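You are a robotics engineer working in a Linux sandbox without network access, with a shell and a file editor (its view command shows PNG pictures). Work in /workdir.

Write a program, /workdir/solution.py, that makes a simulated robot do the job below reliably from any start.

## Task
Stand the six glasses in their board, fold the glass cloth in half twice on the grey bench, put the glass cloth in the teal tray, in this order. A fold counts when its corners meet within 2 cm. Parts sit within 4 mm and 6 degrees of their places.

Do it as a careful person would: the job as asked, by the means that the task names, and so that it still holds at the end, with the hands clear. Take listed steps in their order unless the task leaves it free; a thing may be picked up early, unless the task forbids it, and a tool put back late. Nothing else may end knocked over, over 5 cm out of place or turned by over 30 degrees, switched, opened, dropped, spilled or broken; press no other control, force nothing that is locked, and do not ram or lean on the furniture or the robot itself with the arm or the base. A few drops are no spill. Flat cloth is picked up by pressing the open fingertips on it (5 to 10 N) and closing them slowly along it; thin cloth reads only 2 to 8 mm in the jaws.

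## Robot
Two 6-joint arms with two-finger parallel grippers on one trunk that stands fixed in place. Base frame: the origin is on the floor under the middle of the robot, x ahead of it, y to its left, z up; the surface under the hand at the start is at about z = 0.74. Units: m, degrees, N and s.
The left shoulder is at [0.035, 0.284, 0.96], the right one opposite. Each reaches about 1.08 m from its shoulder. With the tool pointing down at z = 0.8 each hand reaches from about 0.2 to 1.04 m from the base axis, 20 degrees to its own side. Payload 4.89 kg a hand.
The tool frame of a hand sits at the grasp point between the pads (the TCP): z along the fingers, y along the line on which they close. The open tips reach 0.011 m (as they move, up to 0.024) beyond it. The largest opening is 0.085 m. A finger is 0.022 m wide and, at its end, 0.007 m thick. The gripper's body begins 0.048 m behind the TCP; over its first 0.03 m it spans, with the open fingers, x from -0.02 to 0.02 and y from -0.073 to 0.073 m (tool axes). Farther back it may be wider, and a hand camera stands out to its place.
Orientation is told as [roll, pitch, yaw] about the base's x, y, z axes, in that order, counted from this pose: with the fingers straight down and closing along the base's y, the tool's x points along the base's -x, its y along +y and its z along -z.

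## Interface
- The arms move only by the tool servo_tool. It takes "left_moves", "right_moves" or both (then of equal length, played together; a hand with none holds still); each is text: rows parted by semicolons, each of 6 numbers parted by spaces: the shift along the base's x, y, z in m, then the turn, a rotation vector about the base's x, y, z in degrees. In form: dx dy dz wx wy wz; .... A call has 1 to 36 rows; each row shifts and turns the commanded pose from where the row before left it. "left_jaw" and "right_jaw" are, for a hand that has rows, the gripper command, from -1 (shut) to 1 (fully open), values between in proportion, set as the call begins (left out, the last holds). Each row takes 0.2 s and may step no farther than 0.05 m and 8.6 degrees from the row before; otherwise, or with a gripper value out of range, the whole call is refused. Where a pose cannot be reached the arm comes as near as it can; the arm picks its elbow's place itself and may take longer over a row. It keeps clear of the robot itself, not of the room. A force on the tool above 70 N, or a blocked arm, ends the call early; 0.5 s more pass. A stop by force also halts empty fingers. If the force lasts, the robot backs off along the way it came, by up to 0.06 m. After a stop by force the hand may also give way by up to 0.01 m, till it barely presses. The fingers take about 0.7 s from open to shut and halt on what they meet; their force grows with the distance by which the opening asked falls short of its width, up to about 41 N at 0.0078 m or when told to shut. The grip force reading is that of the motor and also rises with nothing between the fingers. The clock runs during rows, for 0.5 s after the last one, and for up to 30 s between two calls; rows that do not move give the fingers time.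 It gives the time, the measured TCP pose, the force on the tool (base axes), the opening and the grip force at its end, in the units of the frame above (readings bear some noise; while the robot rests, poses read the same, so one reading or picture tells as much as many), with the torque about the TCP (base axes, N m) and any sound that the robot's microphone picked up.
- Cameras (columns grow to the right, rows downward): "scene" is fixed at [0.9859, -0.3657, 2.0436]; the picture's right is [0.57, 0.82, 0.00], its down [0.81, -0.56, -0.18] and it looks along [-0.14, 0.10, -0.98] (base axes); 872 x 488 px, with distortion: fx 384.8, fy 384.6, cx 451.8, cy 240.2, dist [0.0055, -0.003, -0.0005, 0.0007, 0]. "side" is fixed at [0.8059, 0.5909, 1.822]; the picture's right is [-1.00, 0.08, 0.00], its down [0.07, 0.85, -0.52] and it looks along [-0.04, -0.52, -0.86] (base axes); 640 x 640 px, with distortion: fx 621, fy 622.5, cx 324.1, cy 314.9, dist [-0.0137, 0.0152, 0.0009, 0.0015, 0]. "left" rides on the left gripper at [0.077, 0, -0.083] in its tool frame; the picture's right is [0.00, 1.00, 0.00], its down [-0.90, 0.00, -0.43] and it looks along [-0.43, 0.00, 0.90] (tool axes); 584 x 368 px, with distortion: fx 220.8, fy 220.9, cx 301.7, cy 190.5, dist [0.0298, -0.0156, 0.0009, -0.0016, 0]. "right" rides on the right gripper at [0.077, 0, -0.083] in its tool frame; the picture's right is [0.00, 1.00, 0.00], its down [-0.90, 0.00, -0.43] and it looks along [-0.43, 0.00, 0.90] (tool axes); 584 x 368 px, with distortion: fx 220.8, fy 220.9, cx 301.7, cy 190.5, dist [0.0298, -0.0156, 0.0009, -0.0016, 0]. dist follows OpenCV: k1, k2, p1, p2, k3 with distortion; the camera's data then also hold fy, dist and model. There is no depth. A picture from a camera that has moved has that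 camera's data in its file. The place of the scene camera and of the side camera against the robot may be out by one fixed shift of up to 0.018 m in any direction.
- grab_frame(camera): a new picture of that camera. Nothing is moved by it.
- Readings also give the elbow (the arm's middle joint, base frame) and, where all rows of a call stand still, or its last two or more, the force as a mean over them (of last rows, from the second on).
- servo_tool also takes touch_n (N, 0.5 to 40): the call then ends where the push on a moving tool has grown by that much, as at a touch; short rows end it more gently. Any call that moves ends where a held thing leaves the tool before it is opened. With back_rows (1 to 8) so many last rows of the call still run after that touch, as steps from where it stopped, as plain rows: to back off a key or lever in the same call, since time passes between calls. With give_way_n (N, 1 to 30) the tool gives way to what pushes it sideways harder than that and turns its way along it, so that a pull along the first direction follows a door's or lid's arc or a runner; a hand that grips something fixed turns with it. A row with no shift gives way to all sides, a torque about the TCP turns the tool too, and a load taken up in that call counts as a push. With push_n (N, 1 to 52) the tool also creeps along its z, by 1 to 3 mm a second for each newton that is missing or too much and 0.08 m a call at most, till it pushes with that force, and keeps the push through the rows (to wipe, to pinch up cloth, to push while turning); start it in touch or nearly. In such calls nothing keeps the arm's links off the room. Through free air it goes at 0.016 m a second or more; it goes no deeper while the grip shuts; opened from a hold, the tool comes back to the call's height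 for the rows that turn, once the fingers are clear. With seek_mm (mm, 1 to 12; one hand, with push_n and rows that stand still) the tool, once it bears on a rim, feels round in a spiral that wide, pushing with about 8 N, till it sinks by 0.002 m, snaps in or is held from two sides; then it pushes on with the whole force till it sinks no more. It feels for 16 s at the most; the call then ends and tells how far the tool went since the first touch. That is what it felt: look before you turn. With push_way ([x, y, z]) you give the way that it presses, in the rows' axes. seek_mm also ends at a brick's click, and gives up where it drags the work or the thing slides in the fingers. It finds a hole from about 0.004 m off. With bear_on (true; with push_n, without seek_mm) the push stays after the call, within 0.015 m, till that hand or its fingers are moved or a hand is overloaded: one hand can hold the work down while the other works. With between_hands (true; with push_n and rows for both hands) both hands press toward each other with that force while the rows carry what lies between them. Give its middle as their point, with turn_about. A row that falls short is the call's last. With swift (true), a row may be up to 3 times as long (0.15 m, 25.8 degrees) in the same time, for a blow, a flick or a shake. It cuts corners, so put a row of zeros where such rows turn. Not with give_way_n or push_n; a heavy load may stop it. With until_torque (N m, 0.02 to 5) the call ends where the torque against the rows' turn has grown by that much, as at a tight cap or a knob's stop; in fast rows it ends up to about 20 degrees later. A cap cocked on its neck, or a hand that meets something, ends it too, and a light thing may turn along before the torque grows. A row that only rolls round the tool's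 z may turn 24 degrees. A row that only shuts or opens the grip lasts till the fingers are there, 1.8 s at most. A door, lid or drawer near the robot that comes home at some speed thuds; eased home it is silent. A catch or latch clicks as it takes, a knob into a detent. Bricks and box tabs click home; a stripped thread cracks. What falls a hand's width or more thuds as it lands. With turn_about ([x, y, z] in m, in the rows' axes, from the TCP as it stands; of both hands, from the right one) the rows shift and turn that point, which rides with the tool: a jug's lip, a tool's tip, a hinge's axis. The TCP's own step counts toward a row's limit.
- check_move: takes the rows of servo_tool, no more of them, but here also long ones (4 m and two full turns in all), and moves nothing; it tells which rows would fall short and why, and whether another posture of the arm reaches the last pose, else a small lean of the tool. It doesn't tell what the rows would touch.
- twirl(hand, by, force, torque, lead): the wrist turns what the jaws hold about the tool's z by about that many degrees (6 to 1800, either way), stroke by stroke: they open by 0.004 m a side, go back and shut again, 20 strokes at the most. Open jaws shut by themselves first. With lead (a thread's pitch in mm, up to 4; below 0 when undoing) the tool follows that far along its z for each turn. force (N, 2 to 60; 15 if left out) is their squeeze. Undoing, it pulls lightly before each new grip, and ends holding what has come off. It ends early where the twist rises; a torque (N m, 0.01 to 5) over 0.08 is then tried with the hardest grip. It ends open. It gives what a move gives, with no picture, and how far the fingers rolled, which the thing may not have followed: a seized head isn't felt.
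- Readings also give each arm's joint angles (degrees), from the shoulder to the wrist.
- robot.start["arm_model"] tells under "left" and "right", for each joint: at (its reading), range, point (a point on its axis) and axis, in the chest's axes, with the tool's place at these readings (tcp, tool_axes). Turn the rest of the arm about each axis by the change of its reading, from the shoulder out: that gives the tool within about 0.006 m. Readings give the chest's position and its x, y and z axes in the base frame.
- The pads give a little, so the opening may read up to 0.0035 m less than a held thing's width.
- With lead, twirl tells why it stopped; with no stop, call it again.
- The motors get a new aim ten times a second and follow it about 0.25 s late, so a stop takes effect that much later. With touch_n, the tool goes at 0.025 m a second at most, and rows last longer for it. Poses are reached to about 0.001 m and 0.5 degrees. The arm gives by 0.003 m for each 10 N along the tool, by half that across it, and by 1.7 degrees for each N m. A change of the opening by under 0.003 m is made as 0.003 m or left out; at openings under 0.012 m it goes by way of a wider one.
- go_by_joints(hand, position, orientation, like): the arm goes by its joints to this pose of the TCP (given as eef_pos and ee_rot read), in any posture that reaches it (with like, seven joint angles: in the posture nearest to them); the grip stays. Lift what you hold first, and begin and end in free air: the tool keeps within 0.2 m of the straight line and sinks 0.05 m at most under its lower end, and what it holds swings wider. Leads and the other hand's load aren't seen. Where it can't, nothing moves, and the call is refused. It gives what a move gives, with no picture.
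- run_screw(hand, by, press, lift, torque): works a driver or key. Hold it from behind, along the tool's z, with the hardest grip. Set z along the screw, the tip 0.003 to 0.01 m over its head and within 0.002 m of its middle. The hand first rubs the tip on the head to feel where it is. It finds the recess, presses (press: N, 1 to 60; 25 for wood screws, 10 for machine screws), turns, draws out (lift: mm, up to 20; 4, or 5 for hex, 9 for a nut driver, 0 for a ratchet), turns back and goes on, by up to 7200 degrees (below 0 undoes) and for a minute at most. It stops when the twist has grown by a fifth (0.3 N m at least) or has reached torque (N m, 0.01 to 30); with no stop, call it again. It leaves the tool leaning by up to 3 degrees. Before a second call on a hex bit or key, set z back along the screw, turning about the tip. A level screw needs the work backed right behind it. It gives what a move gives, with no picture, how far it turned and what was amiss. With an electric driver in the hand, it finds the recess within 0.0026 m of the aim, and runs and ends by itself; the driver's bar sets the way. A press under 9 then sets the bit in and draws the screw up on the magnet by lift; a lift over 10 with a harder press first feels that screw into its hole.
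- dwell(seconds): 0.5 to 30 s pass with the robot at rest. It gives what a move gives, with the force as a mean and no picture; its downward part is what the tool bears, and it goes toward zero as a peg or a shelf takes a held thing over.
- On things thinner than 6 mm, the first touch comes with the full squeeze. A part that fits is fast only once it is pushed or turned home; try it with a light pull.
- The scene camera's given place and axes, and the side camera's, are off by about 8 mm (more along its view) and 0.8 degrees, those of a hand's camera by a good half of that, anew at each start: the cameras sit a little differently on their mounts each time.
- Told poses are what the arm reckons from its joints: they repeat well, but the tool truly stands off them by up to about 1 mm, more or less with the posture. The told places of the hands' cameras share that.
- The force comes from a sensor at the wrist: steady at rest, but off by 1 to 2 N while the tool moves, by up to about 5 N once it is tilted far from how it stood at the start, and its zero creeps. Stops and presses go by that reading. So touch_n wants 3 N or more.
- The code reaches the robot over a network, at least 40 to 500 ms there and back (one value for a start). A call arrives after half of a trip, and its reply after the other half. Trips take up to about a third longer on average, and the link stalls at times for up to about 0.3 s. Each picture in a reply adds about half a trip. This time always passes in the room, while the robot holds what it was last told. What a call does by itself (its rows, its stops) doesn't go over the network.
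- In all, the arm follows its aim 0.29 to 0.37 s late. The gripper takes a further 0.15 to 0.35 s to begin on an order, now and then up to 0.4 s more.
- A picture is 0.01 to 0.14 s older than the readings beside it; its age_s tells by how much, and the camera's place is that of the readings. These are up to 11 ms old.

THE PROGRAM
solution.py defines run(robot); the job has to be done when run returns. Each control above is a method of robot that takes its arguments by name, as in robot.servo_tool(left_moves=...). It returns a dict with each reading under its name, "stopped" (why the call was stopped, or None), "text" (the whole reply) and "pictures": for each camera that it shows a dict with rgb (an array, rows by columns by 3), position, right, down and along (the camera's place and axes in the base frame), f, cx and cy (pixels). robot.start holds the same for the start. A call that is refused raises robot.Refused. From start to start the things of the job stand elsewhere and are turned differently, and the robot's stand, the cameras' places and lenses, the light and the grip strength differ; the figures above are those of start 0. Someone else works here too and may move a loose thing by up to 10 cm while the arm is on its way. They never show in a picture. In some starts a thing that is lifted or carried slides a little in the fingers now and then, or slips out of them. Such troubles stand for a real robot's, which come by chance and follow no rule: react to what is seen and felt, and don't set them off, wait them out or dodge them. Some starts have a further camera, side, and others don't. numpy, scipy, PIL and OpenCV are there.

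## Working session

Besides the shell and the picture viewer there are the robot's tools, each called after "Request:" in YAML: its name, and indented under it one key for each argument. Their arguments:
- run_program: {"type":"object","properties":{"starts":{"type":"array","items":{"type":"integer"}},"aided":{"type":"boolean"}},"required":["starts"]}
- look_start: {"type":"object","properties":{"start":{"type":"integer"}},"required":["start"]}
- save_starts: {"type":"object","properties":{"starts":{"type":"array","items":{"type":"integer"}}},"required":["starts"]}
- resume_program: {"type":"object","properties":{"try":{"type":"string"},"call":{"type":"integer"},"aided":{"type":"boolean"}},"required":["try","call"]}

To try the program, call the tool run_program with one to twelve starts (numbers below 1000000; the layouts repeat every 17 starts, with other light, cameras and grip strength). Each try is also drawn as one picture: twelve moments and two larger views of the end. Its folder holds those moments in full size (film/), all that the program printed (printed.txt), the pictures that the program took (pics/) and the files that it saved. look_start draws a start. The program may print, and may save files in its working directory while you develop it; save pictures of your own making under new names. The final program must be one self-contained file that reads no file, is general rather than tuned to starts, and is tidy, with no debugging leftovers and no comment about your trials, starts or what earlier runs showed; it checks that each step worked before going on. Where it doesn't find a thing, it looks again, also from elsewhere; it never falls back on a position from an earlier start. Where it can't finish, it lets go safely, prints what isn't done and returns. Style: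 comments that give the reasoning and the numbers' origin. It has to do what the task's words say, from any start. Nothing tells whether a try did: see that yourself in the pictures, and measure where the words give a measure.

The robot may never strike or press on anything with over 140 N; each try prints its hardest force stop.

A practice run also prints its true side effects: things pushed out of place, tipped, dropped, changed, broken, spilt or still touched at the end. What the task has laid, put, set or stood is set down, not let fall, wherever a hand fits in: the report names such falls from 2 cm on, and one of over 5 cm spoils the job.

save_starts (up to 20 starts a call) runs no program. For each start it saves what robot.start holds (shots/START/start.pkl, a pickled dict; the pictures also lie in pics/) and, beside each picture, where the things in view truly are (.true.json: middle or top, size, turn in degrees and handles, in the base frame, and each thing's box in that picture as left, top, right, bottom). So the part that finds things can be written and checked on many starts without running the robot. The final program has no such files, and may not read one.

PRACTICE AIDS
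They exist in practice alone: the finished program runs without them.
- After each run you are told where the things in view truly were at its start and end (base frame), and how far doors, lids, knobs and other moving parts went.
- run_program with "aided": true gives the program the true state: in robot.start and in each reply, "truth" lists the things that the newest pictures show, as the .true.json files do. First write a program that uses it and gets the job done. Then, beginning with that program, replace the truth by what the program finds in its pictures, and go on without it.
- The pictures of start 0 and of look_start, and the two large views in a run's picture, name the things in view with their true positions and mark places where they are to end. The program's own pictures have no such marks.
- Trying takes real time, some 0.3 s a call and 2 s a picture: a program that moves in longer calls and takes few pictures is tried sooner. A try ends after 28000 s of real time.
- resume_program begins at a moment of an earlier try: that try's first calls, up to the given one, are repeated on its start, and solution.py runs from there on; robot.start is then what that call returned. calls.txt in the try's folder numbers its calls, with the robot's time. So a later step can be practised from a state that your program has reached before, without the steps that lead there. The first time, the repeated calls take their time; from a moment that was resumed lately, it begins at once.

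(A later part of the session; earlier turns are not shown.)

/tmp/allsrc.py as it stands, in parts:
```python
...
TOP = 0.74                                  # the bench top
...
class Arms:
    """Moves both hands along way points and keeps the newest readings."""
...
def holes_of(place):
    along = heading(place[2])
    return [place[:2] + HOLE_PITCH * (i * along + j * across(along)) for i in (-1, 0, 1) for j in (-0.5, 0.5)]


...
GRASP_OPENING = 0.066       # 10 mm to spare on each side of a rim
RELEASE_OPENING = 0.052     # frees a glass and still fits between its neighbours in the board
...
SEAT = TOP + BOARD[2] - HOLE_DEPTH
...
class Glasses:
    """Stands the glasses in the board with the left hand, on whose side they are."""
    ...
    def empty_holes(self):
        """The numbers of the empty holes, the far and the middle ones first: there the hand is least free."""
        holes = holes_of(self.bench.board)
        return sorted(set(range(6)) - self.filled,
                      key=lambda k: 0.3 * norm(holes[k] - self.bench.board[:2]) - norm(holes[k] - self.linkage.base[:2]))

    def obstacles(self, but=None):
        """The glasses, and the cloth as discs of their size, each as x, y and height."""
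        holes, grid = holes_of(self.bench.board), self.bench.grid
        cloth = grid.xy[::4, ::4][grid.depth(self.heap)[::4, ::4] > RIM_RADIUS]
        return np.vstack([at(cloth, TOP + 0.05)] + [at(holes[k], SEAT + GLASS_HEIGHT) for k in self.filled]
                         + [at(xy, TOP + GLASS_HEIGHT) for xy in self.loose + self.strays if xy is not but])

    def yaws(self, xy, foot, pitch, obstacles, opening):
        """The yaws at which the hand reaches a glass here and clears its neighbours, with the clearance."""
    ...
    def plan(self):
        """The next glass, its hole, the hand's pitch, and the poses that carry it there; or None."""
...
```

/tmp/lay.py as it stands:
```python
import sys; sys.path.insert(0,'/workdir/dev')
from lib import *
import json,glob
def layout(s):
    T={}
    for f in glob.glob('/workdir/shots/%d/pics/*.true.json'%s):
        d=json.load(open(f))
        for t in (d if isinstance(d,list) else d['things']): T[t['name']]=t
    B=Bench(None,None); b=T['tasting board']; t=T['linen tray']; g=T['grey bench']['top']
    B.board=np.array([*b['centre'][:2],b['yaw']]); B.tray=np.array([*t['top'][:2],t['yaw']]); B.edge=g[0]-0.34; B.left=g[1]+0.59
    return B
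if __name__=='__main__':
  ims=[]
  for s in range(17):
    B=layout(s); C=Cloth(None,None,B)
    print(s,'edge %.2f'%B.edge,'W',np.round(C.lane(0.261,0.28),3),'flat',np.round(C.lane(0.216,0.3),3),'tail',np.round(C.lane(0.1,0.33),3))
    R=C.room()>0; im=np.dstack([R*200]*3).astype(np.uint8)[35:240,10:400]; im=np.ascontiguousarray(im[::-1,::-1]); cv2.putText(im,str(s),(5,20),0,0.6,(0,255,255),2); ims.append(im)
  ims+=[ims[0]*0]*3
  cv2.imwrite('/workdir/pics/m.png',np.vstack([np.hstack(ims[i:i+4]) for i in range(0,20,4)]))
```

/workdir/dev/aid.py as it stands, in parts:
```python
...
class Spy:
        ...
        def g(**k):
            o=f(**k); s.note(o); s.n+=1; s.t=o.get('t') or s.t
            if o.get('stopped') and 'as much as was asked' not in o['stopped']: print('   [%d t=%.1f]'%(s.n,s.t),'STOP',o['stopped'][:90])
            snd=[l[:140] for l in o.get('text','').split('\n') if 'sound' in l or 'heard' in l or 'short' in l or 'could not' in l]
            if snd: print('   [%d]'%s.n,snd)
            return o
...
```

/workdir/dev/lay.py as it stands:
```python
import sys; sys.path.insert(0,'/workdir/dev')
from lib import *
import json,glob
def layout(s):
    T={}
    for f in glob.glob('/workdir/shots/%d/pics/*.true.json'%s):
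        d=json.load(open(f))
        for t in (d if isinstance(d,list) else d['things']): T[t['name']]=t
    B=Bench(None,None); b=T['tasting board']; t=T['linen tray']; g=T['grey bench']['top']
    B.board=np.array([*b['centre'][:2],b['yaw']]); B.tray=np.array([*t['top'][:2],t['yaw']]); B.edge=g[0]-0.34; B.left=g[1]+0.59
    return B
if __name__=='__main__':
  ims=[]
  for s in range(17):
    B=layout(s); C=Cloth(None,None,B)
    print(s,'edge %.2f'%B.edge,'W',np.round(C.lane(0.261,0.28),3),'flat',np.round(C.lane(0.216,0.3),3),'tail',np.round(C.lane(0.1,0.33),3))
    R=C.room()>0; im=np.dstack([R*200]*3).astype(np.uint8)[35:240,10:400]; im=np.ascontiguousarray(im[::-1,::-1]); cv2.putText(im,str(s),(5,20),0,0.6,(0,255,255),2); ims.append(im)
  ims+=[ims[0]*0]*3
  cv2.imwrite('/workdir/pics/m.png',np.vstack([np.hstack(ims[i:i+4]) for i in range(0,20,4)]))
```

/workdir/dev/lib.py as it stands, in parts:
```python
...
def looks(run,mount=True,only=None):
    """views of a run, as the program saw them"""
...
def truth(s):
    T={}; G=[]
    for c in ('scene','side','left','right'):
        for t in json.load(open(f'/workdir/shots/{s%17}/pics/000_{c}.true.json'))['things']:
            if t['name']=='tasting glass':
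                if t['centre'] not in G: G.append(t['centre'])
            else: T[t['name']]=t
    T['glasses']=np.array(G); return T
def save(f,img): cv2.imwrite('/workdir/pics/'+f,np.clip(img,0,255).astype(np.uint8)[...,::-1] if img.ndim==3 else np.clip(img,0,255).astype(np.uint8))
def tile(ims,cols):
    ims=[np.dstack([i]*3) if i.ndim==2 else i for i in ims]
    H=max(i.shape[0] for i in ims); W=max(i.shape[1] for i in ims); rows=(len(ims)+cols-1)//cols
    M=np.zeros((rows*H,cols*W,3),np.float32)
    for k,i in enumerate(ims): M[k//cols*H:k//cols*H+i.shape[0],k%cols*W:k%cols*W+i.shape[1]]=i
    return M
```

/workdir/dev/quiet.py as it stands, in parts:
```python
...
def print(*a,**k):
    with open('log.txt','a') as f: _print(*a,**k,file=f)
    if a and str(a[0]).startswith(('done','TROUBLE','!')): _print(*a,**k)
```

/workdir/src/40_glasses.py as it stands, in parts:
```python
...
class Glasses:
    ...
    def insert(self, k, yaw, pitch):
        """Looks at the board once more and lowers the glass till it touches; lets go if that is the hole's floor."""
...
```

View /workdir/pics/m.png

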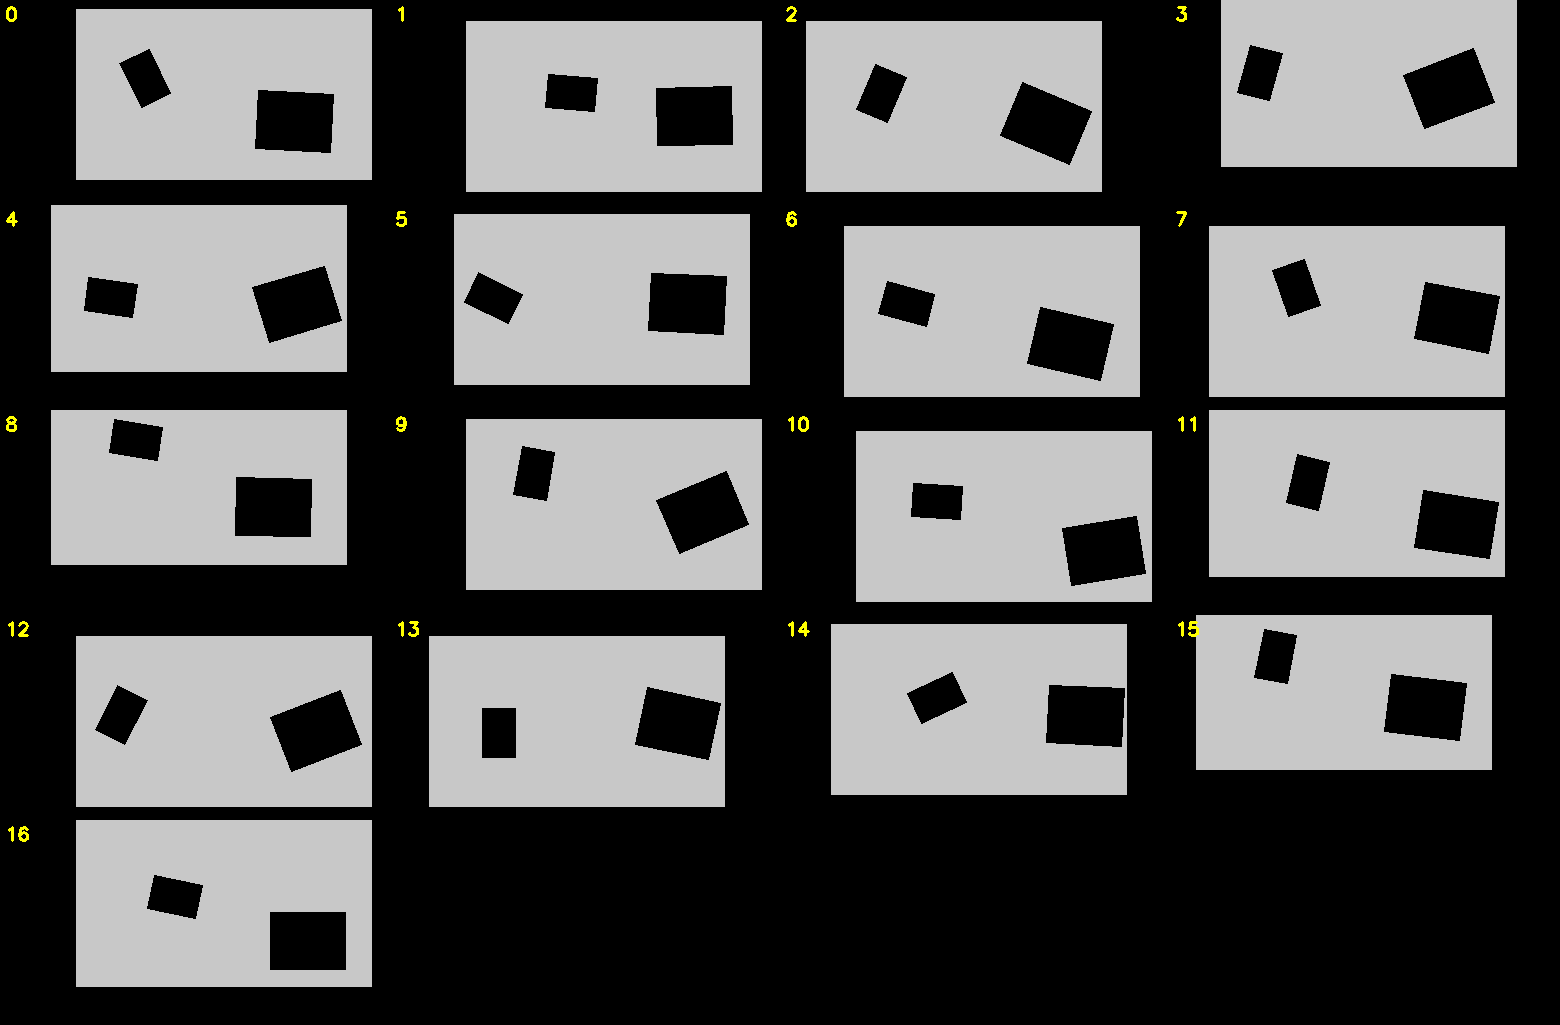

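```bash
cd /workdir; cat src/40_glasses.py | sed -n 1,215p
```

```text
# ---------------------------------------------------------------- the glasses

GRASP_OPENING = 0.066       # 10 mm to spare on each side of a rim
RELEASE_OPENING = 0.052     # frees a glass and still fits between its neighbours in the board
FALLEN_OPENING = 0.06
SEAT = TOP + BOARD[2] - HOLE_DEPTH
# A glass travels round the other glasses instead of over them, so that a slip is a short fall. This
# height still passes over the board if the glass has slid down to the ends of the pads.
CARRY = TOP + 0.046
LYING = 90 - math.degrees(math.atan2(RIM_RADIUS - FOOT_RADIUS, GLASS_HEIGHT))     # the lean of a fallen glass


def hand_points(opening):
    """The hand as points in the tool's axes: the fingers, the body and the camera."""
    boxes = finger_boxes(opening) + [((-0.02, 0.02), (-0.073, 0.073), (-0.078, -0.048)),
                                     ((-0.04, 0.04), (-0.06, 0.06), (-0.13, -0.078)),
                                     ((0.052, 0.102), (-0.025, 0.025), (-0.11, -0.063))]
    points = []
    for box in boxes:
        step = 0.006 if box[2][1] > 0 else 0.014
        points += itertools.product(*[np.linspace(a, b, math.ceil((b - a) / step) + 1) for a, b in box])
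    return np.array(points)


def clearance(p, points, obstacles):
    """Least distance between the hand at a pose and things the size of a glass (x, y, height)."""
    obstacles = np.reshape(obstacles, (-1, 3))
    obstacles = obstacles[np.linalg.norm(obstacles[:, :2] - p[:2], axis=1) < 0.2]
    world = p[:3] + points @ axes(p).T
    aside = np.linalg.norm(world[:, None, :2] - obstacles[:, :2], axis=2) - RIM_RADIUS
    return float(np.maximum(aside, world[:, None, 2] - obstacles[:, 2]).min(initial=1.0))


def holding(xy, foot, yaw, pitch):
    """The pose that holds an upright glass: its rim 4 mm behind the TCP leaves 26 mm of pad below the rim.

    The hand may be pitched about the line on which the jaws close; above zero the camera is uppermost.
    It then holds the rim nearer the tips, which keeps the fingers' links above the neighbouring glasses.
    """
    rim = (0.0, 0.0, -0.004 + 0.012 * abs(math.sin(math.radians(pitch))))
    return placed(at(xy, foot + GLASS_HEIGHT), rim, yaw, -pitch * heading(yaw))


class Glasses:
    """Stands the glasses in the board with the left hand, on whose side they are."""

    hand = "left"

    def __init__(self, arms, eyes, bench):
        self.arms, self.eyes, self.bench = arms, eyes, bench
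        self.linkage = arms.linkage[self.hand]
        self.loose, self.strays, self.filled, self.heap = [], [], set(), None
        self.misses, self.drawn = [], 0.0

    def stand_all(self):
        """Works on while all goes as planned; after any surprise, and at the end, it looks at everything anew."""
        for round_ in range(16):
            self.take_stock(round_)
            if len(self.filled) == 6:
                return
            if self.draw_board_near():
                continue
            plan = self.plan()
            if plan is None and self.strays:
                self.right_glass(self.strays[round_ % len(self.strays)])
            while plan is not None and self.stand_one(*plan):
                plan = self.plan()
        raise Trouble("only %d of the six glasses stand in the board" % len(self.filled))

    def take_stock(self, round_):
        """Finds the board, the glasses in it, those on the bench, and those that are neither (strays)."""
        bench, grid = self.bench, self.bench.grid
        for aside in np.roll((0.28, 0.18, 0.38), -round_):
            views = bench.overview([self.hand], aside)
            if bench.find_board(views):
                break
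        else:
            raise Trouble("the board was not found")
        covered = self.read_board(self.eyes.look_at(self.hand, at(bench.board, SEAT + 0.03), 0.25))
        self.heap = largest_patch(bench.cloth_map(views, grid, TOP + 0.015)[0] > 0.5)
        on_board = grid.depth(grid.fill(rectangle(bench.board, BOARD)))
        self.loose, self.strays = [], []
        for view in views:
            self.hide_seated(view)
        found = [(*fit_rim(views, spot, span=0.024), spot) for spot in bench.glass_spots(views)]
        for xy, share, spot in sorted(found, key=lambda f: -f[1]):
            print("  spot", xy, "%.2f" % share, end="")  # DEV
            known = [holes_of(bench.board)[k] for k in self.filled] + self.loose + self.strays
            if len(known) < 6 and share > 0.2 and all(norm(xy - other) > 0.04 for other in known):
                standing = share > 0.55 and grid.read(on_board, xy) < -FOOT_RADIUS and not self.doubted(xy)
                (self.loose if standing else self.strays).append(xy if standing else spot)
        if len(self.filled) + len(self.loose) < 6 and covered is not None:
            self.strays.append(covered)
        print("\n  stock", self.filled, len(self.loose), self.strays)  # DEV

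    def read_board(self, view):
        """Tells from above which holes are filled; gives a place where something else covers the wood, or None."""
        bench, grid = self.bench, self.bench.grid
        bench.board = fit_board([view], bench.board)[0]
        on_board = grid.depth(grid.fill(rectangle(bench.board, BOARD))) > 0.006
        wood = np.percentile(grid.mosaic([view], wooden, TOP + BOARD[2])[0][on_board], 90)
        self.filled = set()
        for k, hole in enumerate(holes_of(bench.board)):
            # A glass's thick foot takes all the tint out of the wood under it; a sheen takes half at the most.
            foot = np.percentile(view.sample(view.yellow, view.project(at(hole + circle(0.006), SEAT + 0.012))), 30)
            xy, share = fit_rim([view], hole, SEAT)
            print("  hole %d %.2f %.2f %.1f" % (k, foot / wood, share, 1000 * norm(xy - hole)), end="")  # DEV
            if share > max(0.3, 1.1 * foot / wood) and norm(xy - hole) < 0.006:
                self.filled.add(k)
        self.hide_seated(view)
        place, share = fit_board([view], bench.board, (4, 3))
        if share > 0.6:
            bench.board = place
        tint, seen = grid.mosaic([view], wooden, TOP + BOARD[2])
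        covered = ndimage.gaussian_filter(1.0 * (tint < 0.4 * wood) * on_board * seen, 2.0)
        print("  covered %.2f share %.2f" % (covered.max(), share))  # DEV
        return grid.peak(covered) if covered.max() > 0.4 else None

    def hide_seated(self, view):
        for k in self.filled:
            view.hide(glass_vertices(at(holes_of(self.bench.board)[k], SEAT + GLASS_HEIGHT / 2)), 2)

    def doubted(self, xy, times=2):
        """True where close looks have failed so many times to find what was expected."""
        return sum(norm(xy - place) < 0.03 for place in self.misses) >= times

    def empty_holes(self):
        """The numbers of the empty holes, the far and the middle ones first: there the hand is least free."""
        holes = holes_of(self.bench.board)
        return sorted(set(range(6)) - self.filled,
                      key=lambda k: 0.3 * norm(holes[k] - self.bench.board[:2]) - norm(holes[k] - self.linkage.base[:2]))

    def obstacles(self, but=None):
        """The glasses, and the cloth as discs of their size, each as x, y and height."""
        holes, grid = holes_of(self.bench.board), self.bench.grid
        cloth = grid.xy[::4, ::4][grid.depth(self.heap)[::4, ::4] > RIM_RADIUS]
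        return np.vstack([at(cloth, TOP + 0.05)] + [at(holes[k], SEAT + GLASS_HEIGHT) for k in self.filled]
                         + [at(xy, TOP + GLASS_HEIGHT) for xy in self.loose + self.strays if xy is not but])

    def yaws(self, xy, foot, pitch, obstacles, opening):
        """The yaws at which the hand reaches a glass here and clears its neighbours, with the clearance."""
        points, found = hand_points(opening), []
        for yaw in np.arange(-200.0, 185.0, 5.0):
            p = holding(xy, foot, yaw, pitch)
            if self.linkage.reaches(p) and self.linkage.reaches(raised(p, 0.06)):
                found.append((yaw, clearance(p, points, obstacles)))
        return [(yaw, room) for yaw, room in found if room > 0.002]

    def route(self, start, goal, obstacles):
        """A smooth way for a carried glass: clear of the others, over the bench, little of it over the board."""
        grid = self.bench.grid
        pulls = np.array([r * heading(a) for r in (0.05, 0.13, 0.25) for a in range(0, 360, 24)])
        t = np.linspace(0.0, 1.0, 41)[:, None]
        ways = ((1 - t) ** 3 * start + 3 * t * (1 - t) ** 2 * (start + pulls)[:, None, None]
                + 3 * t ** 2 * (1 - t) * (goal + pulls)[None, :, None] + t ** 3 * goal).reshape(-1, len(t), 2)
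        apart = np.linalg.norm(grid.xy[:, :, None] - obstacles[:, :2], axis=3).min(2, initial=1.0)
        # Two rims touch at 0.046 m; the fingertips pass above them.
        cost = (1 + 60 * np.clip(0.085 - apart, 0, 1) + 4 * grid.fill(rectangle(self.bench.board, BOARD))
                + 150 * np.clip(0.05 - grid.depth(self.bench.top()), 0, 1))
        lengths = np.linalg.norm(np.diff(ways, axis=1), axis=2)
        total = np.sum(lengths * grid.read(cost, ways[:, 1:], 99.0), axis=1)
        ends = min(0.054, grid.read(apart, start) - 0.003)
        total[grid.read(apart, ways).min(1) < ends] = np.inf
        return ways[np.argmin(total)] if np.isfinite(total.min()) else None

    def plan(self):
        """The next glass, its hole, the hand's pitch, and the poses that carry it there; or None."""
        holes = holes_of(self.bench.board)
        for k in self.empty_holes():
            for glass in sorted(self.loose, key=lambda xy: norm(xy - holes[k])):
                obstacles = self.obstacles(but=glass)
                way = self.route(glass, holes[k], obstacles)
                if way is None:
                    continue
                along = np.r_[0.0, np.cumsum(np.linalg.norm(np.diff(way, axis=0), axis=1))]
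                for pitch in (0, -8, -16, 16, 24, 32, 40, 46, 50):
                    puts = self.yaws(holes[k], SEAT, pitch, obstacles, RELEASE_OPENING)
                    takes = self.yaws(glass, TOP, pitch, obstacles, GRASP_OPENING) if puts else []
                    # Little turning is good, but a millimetre of room is worth 15 degrees of it.
                    pairs = sorted((abs(put - take) + 0.3 * abs(take - self.arms.aim[self.hand][5])
                                    - 15000 * (min(room, 0.01) + min(more_room, 0.012)), take, put)
                                   for put, room in puts for take, more_room in takes)
                    for _, take, put in pairs[:30]:
                        poses = [holding(xy, CARRY, take + (put - take) * s, pitch)
                                 for xy, s in zip(way, along / along[-1])]
                        if all(self.linkage.reaches(p, 0.006) for p in poses):
                            return glass, k, pitch, np.array(poses)
        return None

    def stand_one(self, glass, k, pitch, way):
        """Takes one glass to its hole; False after any surprise."""
        arms, hand = self.arms, self.hand
        print("plan", glass, k, pitch, way[0, 5], way[-1, 5])  # DEV
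        xy = self.aim_at(glass, way[0, 5], pitch)
        if xy is None:
            self.misses.append(glass)
            return False
        if not self.take(holding(xy, TOP, way[0, 5], pitch)):
            return False
        way[:, :2] += np.linspace(1.0, 0.0, len(way))[:, None] * (xy - glass)
        if arms.go({hand: way}, speed=0.14, ramp=2, wait=1) or not self.holds():
            self.put_down()
            return False
        if not self.insert(k, way[-1, 5], pitch):
            if self.holds():
                arms.go({hand: way[::-1]}, speed=0.14, ramp=2)
            self.put_down()
            return False
        self.loose = [other for other in self.loose if other is not glass]
        self.filled.add(k)
        return True

    def aim_at(self, glass, yaw, pitch):
```

```bash
cd /workdir; for s in 18 25 28; do echo "== $s"; cut -c1-150 runs/045_start$s/log.txt | grep -vE '^  (aim|sunk|held|hold|grip)' | tail -32; done
```

```text
== 18
rectangle 0.85
rectangle 0.90
calibrated right [ 0.7421 -0.4705  1.2631 -0.0011  0.0018  0.0034  0.0023  0.0119  0.0042] 0.7989276139410187
calibrated left [ 0.8344  0.0228 84.9576  0.0001  0.0002 -0.0003 -0.008   0.0021 -0.01  ] 0.9118982742960945
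None 0.4400629831541614 57.5
== 25
  spot [0.6663 0.1507] 0.88  spot [ 1.206 -0.298] 0.00  spot [ 0.622 -0.11 ] 0.00
  stock {1, 2, 3, 4, 5} 1 []
rectangle 0.44
  hole 0 0.74 0.22 5.7  hole 1 0.17 0.78 0.7  hole 2 0.16 0.78 0.3  hole 3 0.20 1.00 0.1  hole 4 0.23 0.57 2.4  hole 5 0.34 0.78 1.3  covered 0.00 sha
  spot [0.6661 0.1506] 0.92  spot [ 1.21  -0.334] 0.00
  stock {1, 2, 3, 4, 5} 1 []
rectangle 0.48
  hole 0 0.79 0.20 6.3  hole 1 0.06 0.79 0.5  hole 2 0.06 0.79 0.3  hole 3 0.07 1.00 0.1  hole 4 0.22 0.52 2.3  hole 5 0.33 0.79 1.2  covered 0.00 sha
  spot [0.6659 0.1503] 0.70  spot [ 1.206 -0.342] 0.00
  stock {1, 2, 3, 4, 5} 1 []
rectangle 0.45
  hole 0 0.76 0.17 6.4  hole 1 0.06 0.80 0.5  hole 2 0.06 0.81 0.2  hole 3 0.07 1.00 0.2  hole 4 0.24 0.59 2.2  hole 5 0.34 0.79 1.6  covered 0.00 sha
  spot [0.6659 0.151 ] 0.88  spot [ 1.206 -0.306] 0.00  spot [ 0.618 -0.106] 0.00
  stock {1, 2, 3, 4, 5} 1 []
rectangle 0.45
  hole 0 0.76 0.22 5.8  hole 1 0.17 0.80 0.6  hole 2 0.16 0.76 0.3  hole 3 0.20 1.00 0.1  hole 4 0.22 0.54 2.6  hole 5 0.34 0.78 1.2  covered 0.00 sha
  spot [0.6665 0.1503] 0.96  spot [ 1.21  -0.302] 0.00
  stock {1, 2, 3, 4, 5} 1 []
rectangle 0.48
  hole 0 0.77 0.17 6.0  hole 1 0.06 0.78 0.6  hole 2 0.06 0.83 0.4  hole 3 0.07 1.00 0.3  hole 4 0.23 0.50 2.6  hole 5 0.34 0.79 1.1  covered 0.00 sha
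  spot [0.6658 0.1502] 0.74  spot [ 0.574 -0.274] 0.00
  stock {1, 2, 3, 4, 5} 1 []
rectangle 0.46
  hole 0 0.77 0.17 6.0  hole 1 0.06 0.80 0.6  hole 2 0.06 0.85 0.3  hole 3 0.13 1.00 0.1  hole 4 0.23 0.54 2.4  hole 5 0.35 0.79 1.4  covered 0.00 sha
  spot [0.6662 0.1505] 0.88  spot [ 1.21  -0.306] 0.00  spot [ 0.614 -0.102] 0.00  spot [ 0.782 -0.174] 0.00
  stock {1, 2, 3, 4, 5} 1 []
rectangle 0.44
  hole 0 0.77 0.22 5.8  hole 1 0.16 0.76 0.7  hole 2 0.16 0.83 0.3  hole 3 0.20 1.00 0.1  hole 4 0.23 0.57 2.4  hole 5 0.34 0.78 1.3  covered 0.00 sha
  spot [0.6666 0.1504] 0.92  spot [ 1.1996 -0.316 ] 0.17
  stock {1, 2, 3, 4, 5} 1 []
TROUBLE only 5 of the six glasses stand in the board
done 185 391.6
== 28
  rim [-0.1893 -0.2006] 0.64
  board [-0.1138  0.9871] 1.00
  seat -0.8 True
plan [0.6931 0.3077] 3 0 30.0 30.0
  rim [0.5737 0.0684] 0.69
  rim [-0.1993  0.0573] 0.65
  board [-0.2191 -0.1369] 0.87
  seat 0.1 True
plan [0.6951 0.404 ] 0 0 30.0 30.0
  rim [0.7018 0.6375] 0.68
  rim [ 0.2621 -0.1416] 0.65
   [121 t=214.8] STOP stopped in row 6 (left hand): the held thing left the tool; the commanded pose is now the 
rectangle 0.42
  hole 0 0.92 0.16 12.1  hole 1 0.74 0.22 6.5  hole 2 0.17 0.96 1.9  hole 3 0.14 0.93 1.2  hole 4 0.18 0.64 1.0  hole 5 0.17 0.71 1.7  covered 0.00 sh
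  spot [0.7013 0.3884] 0.85  spot [0.6142 0.5282] 0.80  spot [ 1.162 -0.402] 0.00  spot [ 0.514 -0.158] 0.00  spot [ 0.934 -0.402] 0.00
  stock {2, 3, 4, 5} 2 []
plan [0.7013 0.3884] 0 0 120.0 120.0
  rim [0.8324 0.9198] 0.76
  rim [-0.4141 -0.0621] 0.65
  board [-0.3957  0.8728] 0.61
  seat -1.0 True
plan [0.6142 0.5282] 1 0 120.0 120.0
  rim [0.6451 0.2406] 0.79
  rim [0.0071 0.4337] 0.75
  board [-0.1142  0.0935] 0.94
  seat 0.1 True
rectangle 0.35
  hole 0 -1.72 0.15 4.4  hole 1 -51.09 0.15 2.6  hole 2 -0.01 0.00 0.0  hole 3 -114.96 0.00 0.0  hole 4 -2.00 0.00 0.0  hole 5 -3.65 0.00 0.0  covered
  spot [0.979  0.1485] 0.79  spot [0.9942 0.213 ] 0.57  spot [ 0.514 -0.25 ] 0.00  spot [ 1.17 -0.41] 0.00  spot [ 0.514 -0.286] 0.00  spot [ 0.93  -0
  stock set() 1 [array([1.006, 0.146]), array([ 0.622, -0.462])]
TROUBLE the far holes of the board are out of reach
done 158 277.9
```

```bash
cd /workdir; cut -c1-150 runs/045_start25/log.txt | grep -E 'plan|stock|STOP|draw|seat' | head -24; sed -n 215,300p src/40_glasses.py; python3 - <<'E'
import sys; sys.path.insert(0,'dev')
from lib import *
V=looks('045_start28'); print([(v.n,v.hand[0]) for v in V][-6:])
W=looks('045_start18'); print([(v.n,v.hand[0]) for v in W])
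save('m.png',tile([v.rgb for v in V[-3:]]+[v.rgb for v in W[:3]],3))
E
```

```text
  stock set() 6 []
  stock set() 6 []
plan [0.8475 0.3164] 2 46 150.0 150.0
  seat -0.7 True
plan [0.9402 0.3107] 4 46 155.0 155.0
  seat -1.8 True
plan [0.7705 0.211 ] 3 24 155.0 155.0
  seat -0.3 True
plan [0.7247 0.0581] 1 32 120.0 120.0
  seat 2.1 True
plan [0.709  0.3414] 5 24 140.0 140.0
  seat -0.1 True
  stock {1, 2, 3, 4, 5} 1 []
  stock {1, 2, 3, 4, 5} 1 []
  stock {1, 2, 3, 4, 5} 1 []
  stock {1, 2, 3, 4, 5} 1 []
  stock {1, 2, 3, 4, 5} 1 []
  stock {1, 2, 3, 4, 5} 1 []
  stock {1, 2, 3, 4, 5} 1 []
  stock {1, 2, 3, 4, 5} 1 []
  stock {1, 2, 3, 4, 5} 1 []
  stock {1, 2, 3, 4, 5} 1 []
  stock {1, 2, 3, 4, 5} 1 []
  stock {1, 2, 3, 4, 5} 1 []
    def aim_at(self, glass, yaw, pitch):
        """Comes down over a glass, looking, till two looks agree on where it stands; None if it is not there."""
        xy = glass
        self.arms.travel({self.hand: raised(holding(xy, TOP, yaw, pitch), 0.06)}, {self.hand: GRASP_OPENING})
        for look in range(4):
            seen, share = fit_rim([self.eyes.look(self.hand)], xy, span=0.008)
            print("  rim", 1000 * (seen - xy), "%.2f" % share)  # DEV
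            if share < 0.35 or norm(seen - glass) > 0.01:
                break
            if look and norm(seen - xy) < 0.0015:
                return seen
            xy = seen
            # The fingertips stay a centimetre above the rim.
            self.arms.go({self.hand: raised(holding(xy, TOP, yaw, pitch), 0.034)}, speed=0.1, wait=1)
        return None

    def take(self, grasp, opening=GRASP_OPENING):
        """Lowers the open fingers round a glass and grips it."""
        if not self.arms.go({self.hand: grasp}, ramp=0, touch_n=5):
            self.arms.grip({self.hand: 0.032}, wait=3)      # 8 mm short of the width gives the full grip
            if self.holds():
                return True
        self.leave(opening)
        return False

    def holds(self):
        return 0.036 < self.arms.width(self.hand) < 0.049

    def put_down(self):
        """Lowers what the hand still holds till it touches, and leaves it."""
        if self.holds():
            self.arms.go({self.hand: raised(self.arms.aim[self.hand], -0.12)}, ramp=0, touch_n=4)
        self.leave(RELEASE_OPENING + 0.006 if self.holds() else None)

    def leave(self, opening):
        if opening:
            self.arms.grip({self.hand: opening}, wait=2)
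        self.arms.go({self.hand: raised(self.arms.aim[self.hand], 0.06)}, speed=0.12, wait=1)
        self.arms.resync([self.hand])

    def insert(self, k, yaw, pitch):
        """Looks at the board once more and lowers the glass till it touches; lets go if that is the hole's floor."""
        arms, hand = self.arms, self.hand
        view, known = self.eyes.look(hand), holes_of(self.bench.board)[k]
        self.hide_seated(view)
        view.hide(glass_vertices(at(known, CARRY + GLASS_HEIGHT / 2)), 2)
        place, share = fit_board([view], self.bench.board, (12, 6, 3))
        hole = holes_of(place)[k]
        print("  board", 1000 * (hole - known), "%.2f" % share)  # DEV
        if share < 0.5:
            # The board may have been moved. If two looks from above have since found it here, it is only hidden.
            self.misses.append(known)
            if not self.doubted(known, 3):
                return False
            hole = known
        elif norm(hole - known) < 0.002:
            hole = (hole + known) / 2       # only part of the board is in view, so both looks count
        seated = holding(hole, SEAT, yaw, pitch)
        arms.go({hand: raised(seated, CARRY - SEAT)}, speed=0.05)
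        touched = arms.go({hand: raised(seated, -0.006)}, ramp=0, touch_n=4)
        print("  seat %.1f" % (1000 * (arms.aim[hand][2] - seated[2])), bool(touched))  # DEV
        # A glass that stops high has met the board's top or has slid in the fingers: it is taken anew.
        if not self.holds() or arms.aim[hand][2] > seated[2] + HOLE_DEPTH / 2:
            arms.go({hand: raised(seated, CARRY - SEAT)}, speed=0.05)
            return False
        self.leave(RELEASE_OPENING)
        return True

    def find_fallen(self, spot):
        """The middle of a stray glass and the way its mouth leans, from three views; None if none is there."""
        target = at(spot, TOP + 0.03)
        views = [self.eyes.look_at(self.hand, target, 0.2, None, slant) for slant in ((0, 0), (8, 22), (8, -22))]
        for view in views:
            self.hide_seated(view)
        # The height of its middle and its lean: upright or lying, on the bench or the board, or askew in a hole.
        ways = [(0.03, 0.0), (0.02, LYING)]
        if norm(spot - self.bench.board[:2]) < 0.15:
            ways += [(0.05, 0.0), (0.04, LYING), (0.038, 45.0)]
        seeds = []
        for height, tilt in ways:
            for angle in range(0, 360 if tilt else 1, 15):
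                middle, lean = at(spot, TOP + height), tilt * heading(angle)
                score, shift = best_shift(views, glass_vertices(middle, lean), glassy, 0.044)
                seeds.append((score, np.r_[middle + shift, lean]))
        fits = [fit_outline(views, lambda p: glass_vertices(p[:3], p[3:]), seed, (0.01, 0.01, 0.002, 6.0, 6.0),
                            glassy, 0.03, (6, 4, 3)) for _, seed in sorted(seeds, key=lambda s: -s[0])[:8]]
[(142, 'l'), (144, 'l'), (148, 'l'), (154, 'l'), (156, 'l'), (158, 'l')]
[(2, 'l'), (3, 'r'), (5, 'l'), (6, 'r'), (8, 'l'), (9, 'r'), (11, 'l'), (12, 'r'), (15, 'r'), (17, 'r'), (19, 'r'), (21, 'r'), (24, 'l'), (26, 'l'), (28, 'l'), (30, 'l'), (32, 'l'), (34, 'l')]
```

View /workdir/pics/m.png

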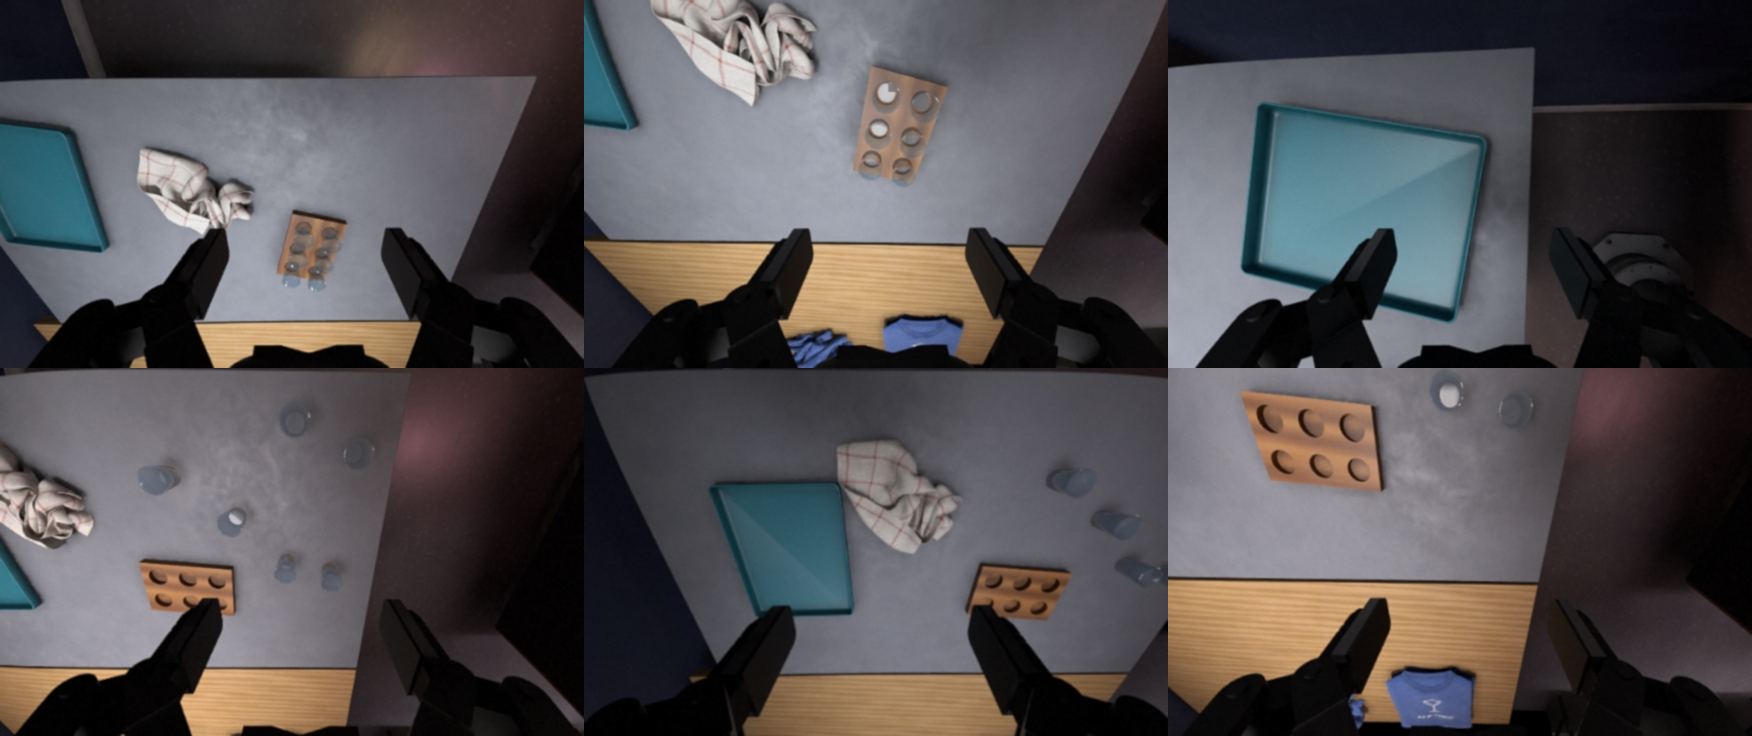

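```bash
cd /workdir; sed -n 300,400p src/40_glasses.py; grep -vE 'hole|spot|rect' runs/045_start25/log.txt | head -12 | cut -c1-150
```

```text
                            glassy, 0.03, (6, 4, 3)) for _, seed in sorted(seeds, key=lambda s: -s[0])[:8]]
        numbers, share = max(fits, key=lambda f: f[1])
        print("  fallen", numbers, norm(numbers[3:]), [round(f[1], 2) for f in fits])  # DEV
        return (numbers[:3], numbers[3:]) if share > 0.35 else None

    def right_glass(self, spot):
        """Takes a stray glass across its axis, turns it upright in the air and sets it on a free place."""
        arms, hand = self.arms, self.hand
        found = self.find_fallen(spot)
        self.misses = [place for place in self.misses if norm(place - spot) > 0.05]
        obstacles = self.obstacles(but=spot)
        chosen = found and self.grasp_across(*found, obstacles)
        if not chosen:
            return
        grasp, pitch, last_pitch = chosen
        last = self.free_place(grasp, last_pitch, obstacles)
        print("  grasp", grasp, pitch, last_pitch, last)  # DEV
        if last is None:
            return
        # The pitch changes evenly in the hand's own axes, so that the jaws' line ends level.
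        first = shifted(grasp, up=last[2] - grasp[2])
        way = np.linspace(first, last, 12)
        for p, s in zip(way, np.linspace(0.0, 1.0, 12)):
            roll = (1 - s) * (grasp[3:5] @ across(heading(grasp[5])))
            p[3:5] = roll * across(heading(p[5])) - (pitch + s * (last_pitch - pitch)) * heading(p[5])
        way = [p if self.linkage.reaches(p) else self.linkage.eased(p[:3], (0, 0, 0), p[5], p[3:5]) for p in way]
        arms.travel({hand: raised(grasp, 0.05)}, {hand: FALLEN_OPENING})
        if self.take(grasp, FALLEN_OPENING):
            arms.go({hand: [p for p in way if p is not None]}, speed=0.12, ramp=2)
            self.put_down()

    def grasp_across(self, middle, lean, obstacles):
        """The best pose across a stray glass, its pitch, and the pitch that then stands it up; or None."""
        grid, tilt, points = self.bench.grid, norm(lean), hand_points(FALLEN_OPENING)
        grip = middle + swing(-lean).apply([0.0, 0.0, 0.014])
        on_board = grid.depth(grid.fill(rectangle(self.bench.board, BOARD)))
        options = []
        # With the camera on the side of the mouth (sense 1) more pitch raises the mouth; else less does.
        # The hand may also roll a little round the glass, for reach or for room.
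        for sense, pitch, roll, askew in itertools.product((1, -1), (-32, -24, -12, 0, 12, 24, 36, 50),
                                                           (0, -8, 8, -16, 16), (0, -12, 12)):
            yaw = nearest_turn(bearing(-sense * lean) + askew, bearing(self.linkage.outward(grip)))
            grasp = placed(grip, (0, 0, 0.014), yaw, roll * across(heading(yaw)) - pitch * heading(yaw))
            if not (self.linkage.reaches(grasp) and self.linkage.reaches(raised(grasp, 0.08), 0.0)):
                continue
            world = grasp[:3] + points @ axes(grasp).T
            floor = TOP + BOARD[2] * (grid.read(on_board, world) > -0.004)
            if clearance(grasp, points, obstacles) > 0.002 and np.min(world[:, 2] - floor) > 0.003:
                last_pitch = float(np.clip(pitch + sense * tilt, -28, 50))
                left_over = tilt - abs(last_pitch - pitch)
                # A glass that leans by less than 15 degrees settles on its foot. One that cannot be turned
                # so far from here is only laid where there is room for another go.
                options.append((left_over + 100 * (left_over > 15) + 0.1 * abs(pitch) + 0.2 * (abs(askew) + abs(roll)),
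                                grasp, pitch, last_pitch if left_over <= 15 else pitch))
        return min(options, key=lambda o: o[0])[1:] if options else None

    def free_place(self, grasp, pitch, obstacles):
        """A pose with this pitch 0.1 m over a free and handy place of the bench, or None."""
        grid, points = self.bench.grid, hand_points(GRASP_OPENING)
        room = np.minimum.reduce([np.linalg.norm(grid.xy[:, :, None] - obstacles[:, :2], axis=3).min(2, initial=1.0),
                                  grid.depth(self.bench.top()) + 0.01,
                                  0.02 - grid.depth(grid.fill(rectangle(self.bench.board, BOARD)))])
        handy = np.linalg.norm(grid.xy - self.linkage.base[:2], axis=2) < 0.78
        free = grid.peak(np.minimum(room, 0.13) - 0.15 * np.linalg.norm(grid.xy - grasp[:2], axis=2) + handy)
        poses = [placed(at(free, TOP + 0.1), (0, 0, 0.014), yaw, -pitch * heading(yaw)) for yaw in range(-160, 161, 20)]
        poses = [p for p in poses if self.linkage.reaches(p) and self.linkage.reaches(raised(p, -0.07))]
        return max(poses, default=None,
                   key=lambda p: min(clearance(raised(p, -0.07), points, obstacles), 0.02) - 1e-5 * abs(p[5] - grasp[5]))

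    def draw_board_near(self):
        """If a hole is out of reach, draws the board nearer by a hole, as little as will do; True if it did."""
        arms, hand, board = self.arms, self.hand, self.bench.board
        holes = [holes_of(board)[k] for k in self.empty_holes()]
        farthest = max(holes, key=lambda h: norm(h - self.linkage.base[:2]))
        handle = min(holes, key=lambda h: unit(h - board[:2]) @ self.linkage.outward(board))
        way = unit(handle - board[:2])
        for pull in np.arange(0.0, 0.046 - self.drawn, 0.005):
            if self.yaws(farthest + pull * way, SEAT, 50, [], RELEASE_OPENING):
                break
        else:
            raise Trouble("the far holes of the board are out of reach")
        if pull == 0:
            return False
        pull += 0.004
        # The shut fingertips (22 mm by 16) go 7 mm into the hole (39 mm), and have 8 mm of play to its wall.
        yaw = nearest_turn(bearing(way) + 90, 0.0, 180.0)
        inside = self.linkage.eased(at(handle, TOP + BOARD[2] + 0.03), (0, 0, tip_reach(0)), yaw)
        arms.travel({hand: inside}, {hand: 0.0})
        if not arms.go({hand: raised(inside, -0.035)}, ramp=0, touch_n=5):
            arms.go({hand: shifted(arms.aim[hand], (pull + 0.008) * way)}, speed=0.03)
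            arms.go({hand: shifted(arms.aim[hand], -0.008 * way)}, speed=0.03)
            self.drawn += pull
        self.leave(None)
        return True
calibrated right [ 0.82   -0.3448 -1.2723 -0.0021 -0.0003 -0.0072 -0.0043  0.0115 -0.0055] 0.9458937198067633
calibrated left [ 1.0893  0.204  80.5475  0.0008  0.003  -0.0008 -0.0097  0.0076  0.0086] 0.8738317757009346
0.5887785302703695 0.542611321351225 42.3
  stock set() 6 []
  stock set() 6 []
plan [0.8475 0.3164] 2 46 150.0 150.0
  rim [-0.0423 -0.2329] 0.95
  rim [-0.1426 -0.3499] 0.93
  board [-0.046   0.2677] 0.95
  seat -0.7 True
plan [0.9402 0.3107] 4 46 155.0 155.0
  rim [-0.1822  0.6758] 0.93
```

```bash
cd /workdir; cat > /tmp/t.py <<'E'
import sys; sys.path.insert(0,'/workdir/dev')
from lib import *
from lay import layout
import pickle,time
st=pickle.load(open('/workdir/shots/8/start.pkl','rb'))
class R: start=st
A=Arms(R); B=layout(8); G=Glasses(A,None,B); G.heap=np.zeros(B.grid.shape,bool)
G.loose=[g[:2] for g in truth(8)['glasses']]
for x in (1.066,1.062,1.058,1.054,1.05,1.046):
    B.board=np.array([x,0.209,81.]); H=holes_of(B.board)
    print(x,[[len(G.yaws(H[k],SEAT,p,[],RELEASE_OPENING)) for p in (40,46,50)] for k in (0,2,4)],[y for y,_ in G.yaws(H[0],SEAT,50,[],RELEASE_OPENING)],G.empty_holes(),G.plan()[1:3])
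print([ (g,[y for y,_ in G.yaws(g,TOP,50,G.obstacles(but=g),GRASP_OPENING)]) for g in G.loose][:3])
E
python3 /tmp/t.py
```

```text
1.066 [[0, 0, 2], [0, 3, 4], [0, 3, 5]] [np.float64(155.0), np.float64(160.0)] [2, 0, 4, 3, 1, 5] (2, 46)
1.062 [[0, 2, 4], [0, 4, 6], [0, 4, 6]] [np.float64(145.0), np.float64(150.0), np.float64(155.0), np.float64(160.0)] [2, 0, 4, 3, 1, 5] (2, 46)
1.058 [[0, 3, 4], [0, 6, 8], [2, 6, 8]] [np.float64(145.0), np.float64(150.0), np.float64(155.0), np.float64(160.0)] [2, 0, 4, 3, 1, 5] (2, 46)
1.054 [[0, 4, 6], [3, 7, 8], [4, 8, 9]] [np.float64(-175.0), np.float64(140.0), np.float64(145.0), np.float64(150.0), np.float64(155.0), np.float64(160.0)] [2, 0, 4, 3, 1, 5] (2, 40)
1.05 [[2, 6, 7], [4, 8, 10], [5, 9, 10]] [np.float64(-175.0), np.float64(135.0), np.float64(140.0), np.float64(145.0), np.float64(150.0), np.float64(155.0), np.float64(160.0)] [2, 0, 4, 3, 1, 5] (2, 40)
1.046 [[3, 7, 8], [6, 10, 10], [6, 10, 11]] [np.float64(-175.0), np.float64(-170.0), np.float64(135.0), np.float64(140.0), np.float64(145.0), np.float64(150.0), np.float64(155.0), np.float64(160.0)] [2, 0, 4, 3, 1, 5] (2, 40)
[(array([0.725, 0.057]), [np.float64(-190.0), np.float64(-185.0), np.float64(-180.0), np.float64(-175.0), np.float64(-170.0), np.float64(-165.0), np.float64(-160.0), np.float64(-155.0), np.float64(-150.0), np.float64(-145.0), np.float64(-140.0), np.float64(-135.0), np.float64(-130.0), np.float64(-125.0), np.float64(-120.0), np.float64(-115.0), np.float64(-110.0), np.float64(-105.0), np.float64(-100.0), np.float64(-95.0), np.float64(-90.0), np.float64(-85.0), np.float64(30.0), np.float64(35.0), np.float64(40.0), np.float64(45.0), np.float64(50.0), np.float64(55.0), np.float64(60.0), np.float64(65.0), np.float64(70.0), np.float64(75.0), np.float64(80.0), np.float64(85.0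), np.float64(90.0), np.float64(95.0), np.float64(100.0), np.float64(105.0), np.float64(110.0), np.float64(115.0), np.float64(120.0), np.float64(125.0), np.float64(130.0), np.float64(135.0), np.float64(140.0), np.float64(145.0), np.float64(150.0)]), (array([0.771, 0.211]), [np.float64(-175.0), np.float64(-170.0), np.float64(-165.0), np.float64(-160.0), np.float64(-155.0), np.float64(-150.0), np.float64(-145.0), np.float64(-140.0), np.float64(-135.0), np.float64(-130.0), np.float64(-125.0), np.float64(-120.0), np.float64(-115.0), np.float64(-110.0), np.float64(-105.0), np.float64(-100.0), np.float64(-95.0), np.float64(-90.0), np.float64(-85.0), np.float64(-80.0), np.float64(-75.0), np.float64(-70.0), np.float64(-65.0), np.float64(35.0), np.float64(40.0), np.float64(45.0), np.float64(50.0), np.float64(55.0), np.float64(60.0), np.float64(65.0), np.float64(70.0), np.float64(75.0), np.float64(80.0), np.float64(85.0), np.float64(90.0), np.float64(95.0), np.float64(100.0), np.float64(105.0), np.float64(110.0), np.float64(115.0), np.float64(120.0), np.float64(125.0), np.float64(130.0), np.float64(135.0), np.float64(140.0), np.float64(145.0), np.float64(150.0), np.float64(155.0), np.float64(160.0), np.float64(165.0)]), (array([0.94 , 0.311]), [np.float64(-170.0), np.float64(-165.0), np.float64(-160.0), np.float64(-155.0), np.float64(-150.0), np.float64(-145.0), np.float64(-140.0), np.float64(-135.0), np.float64(-130.0), np.float64(-125.0), np.float64(-120.0), np.float64(-115.0), np.float64(-110.0), np.float64(-105.0), np.float64(-100.0), np.float64(85.0), np.float64(90.0), np.float64(95.0), np.float64(100.0), np.float64(105.0), np.float64(110.0), np.float64(115.0), np.float64(120.0), np.float64(125.0), np.float64(130.0), np.float64(135.0), np.float64(140.0), np.float64(145.0), np.float64(150.0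), np.float64(155.0), np.float64(160.0), np.float64(165.0), np.float64(170.0)])]
```

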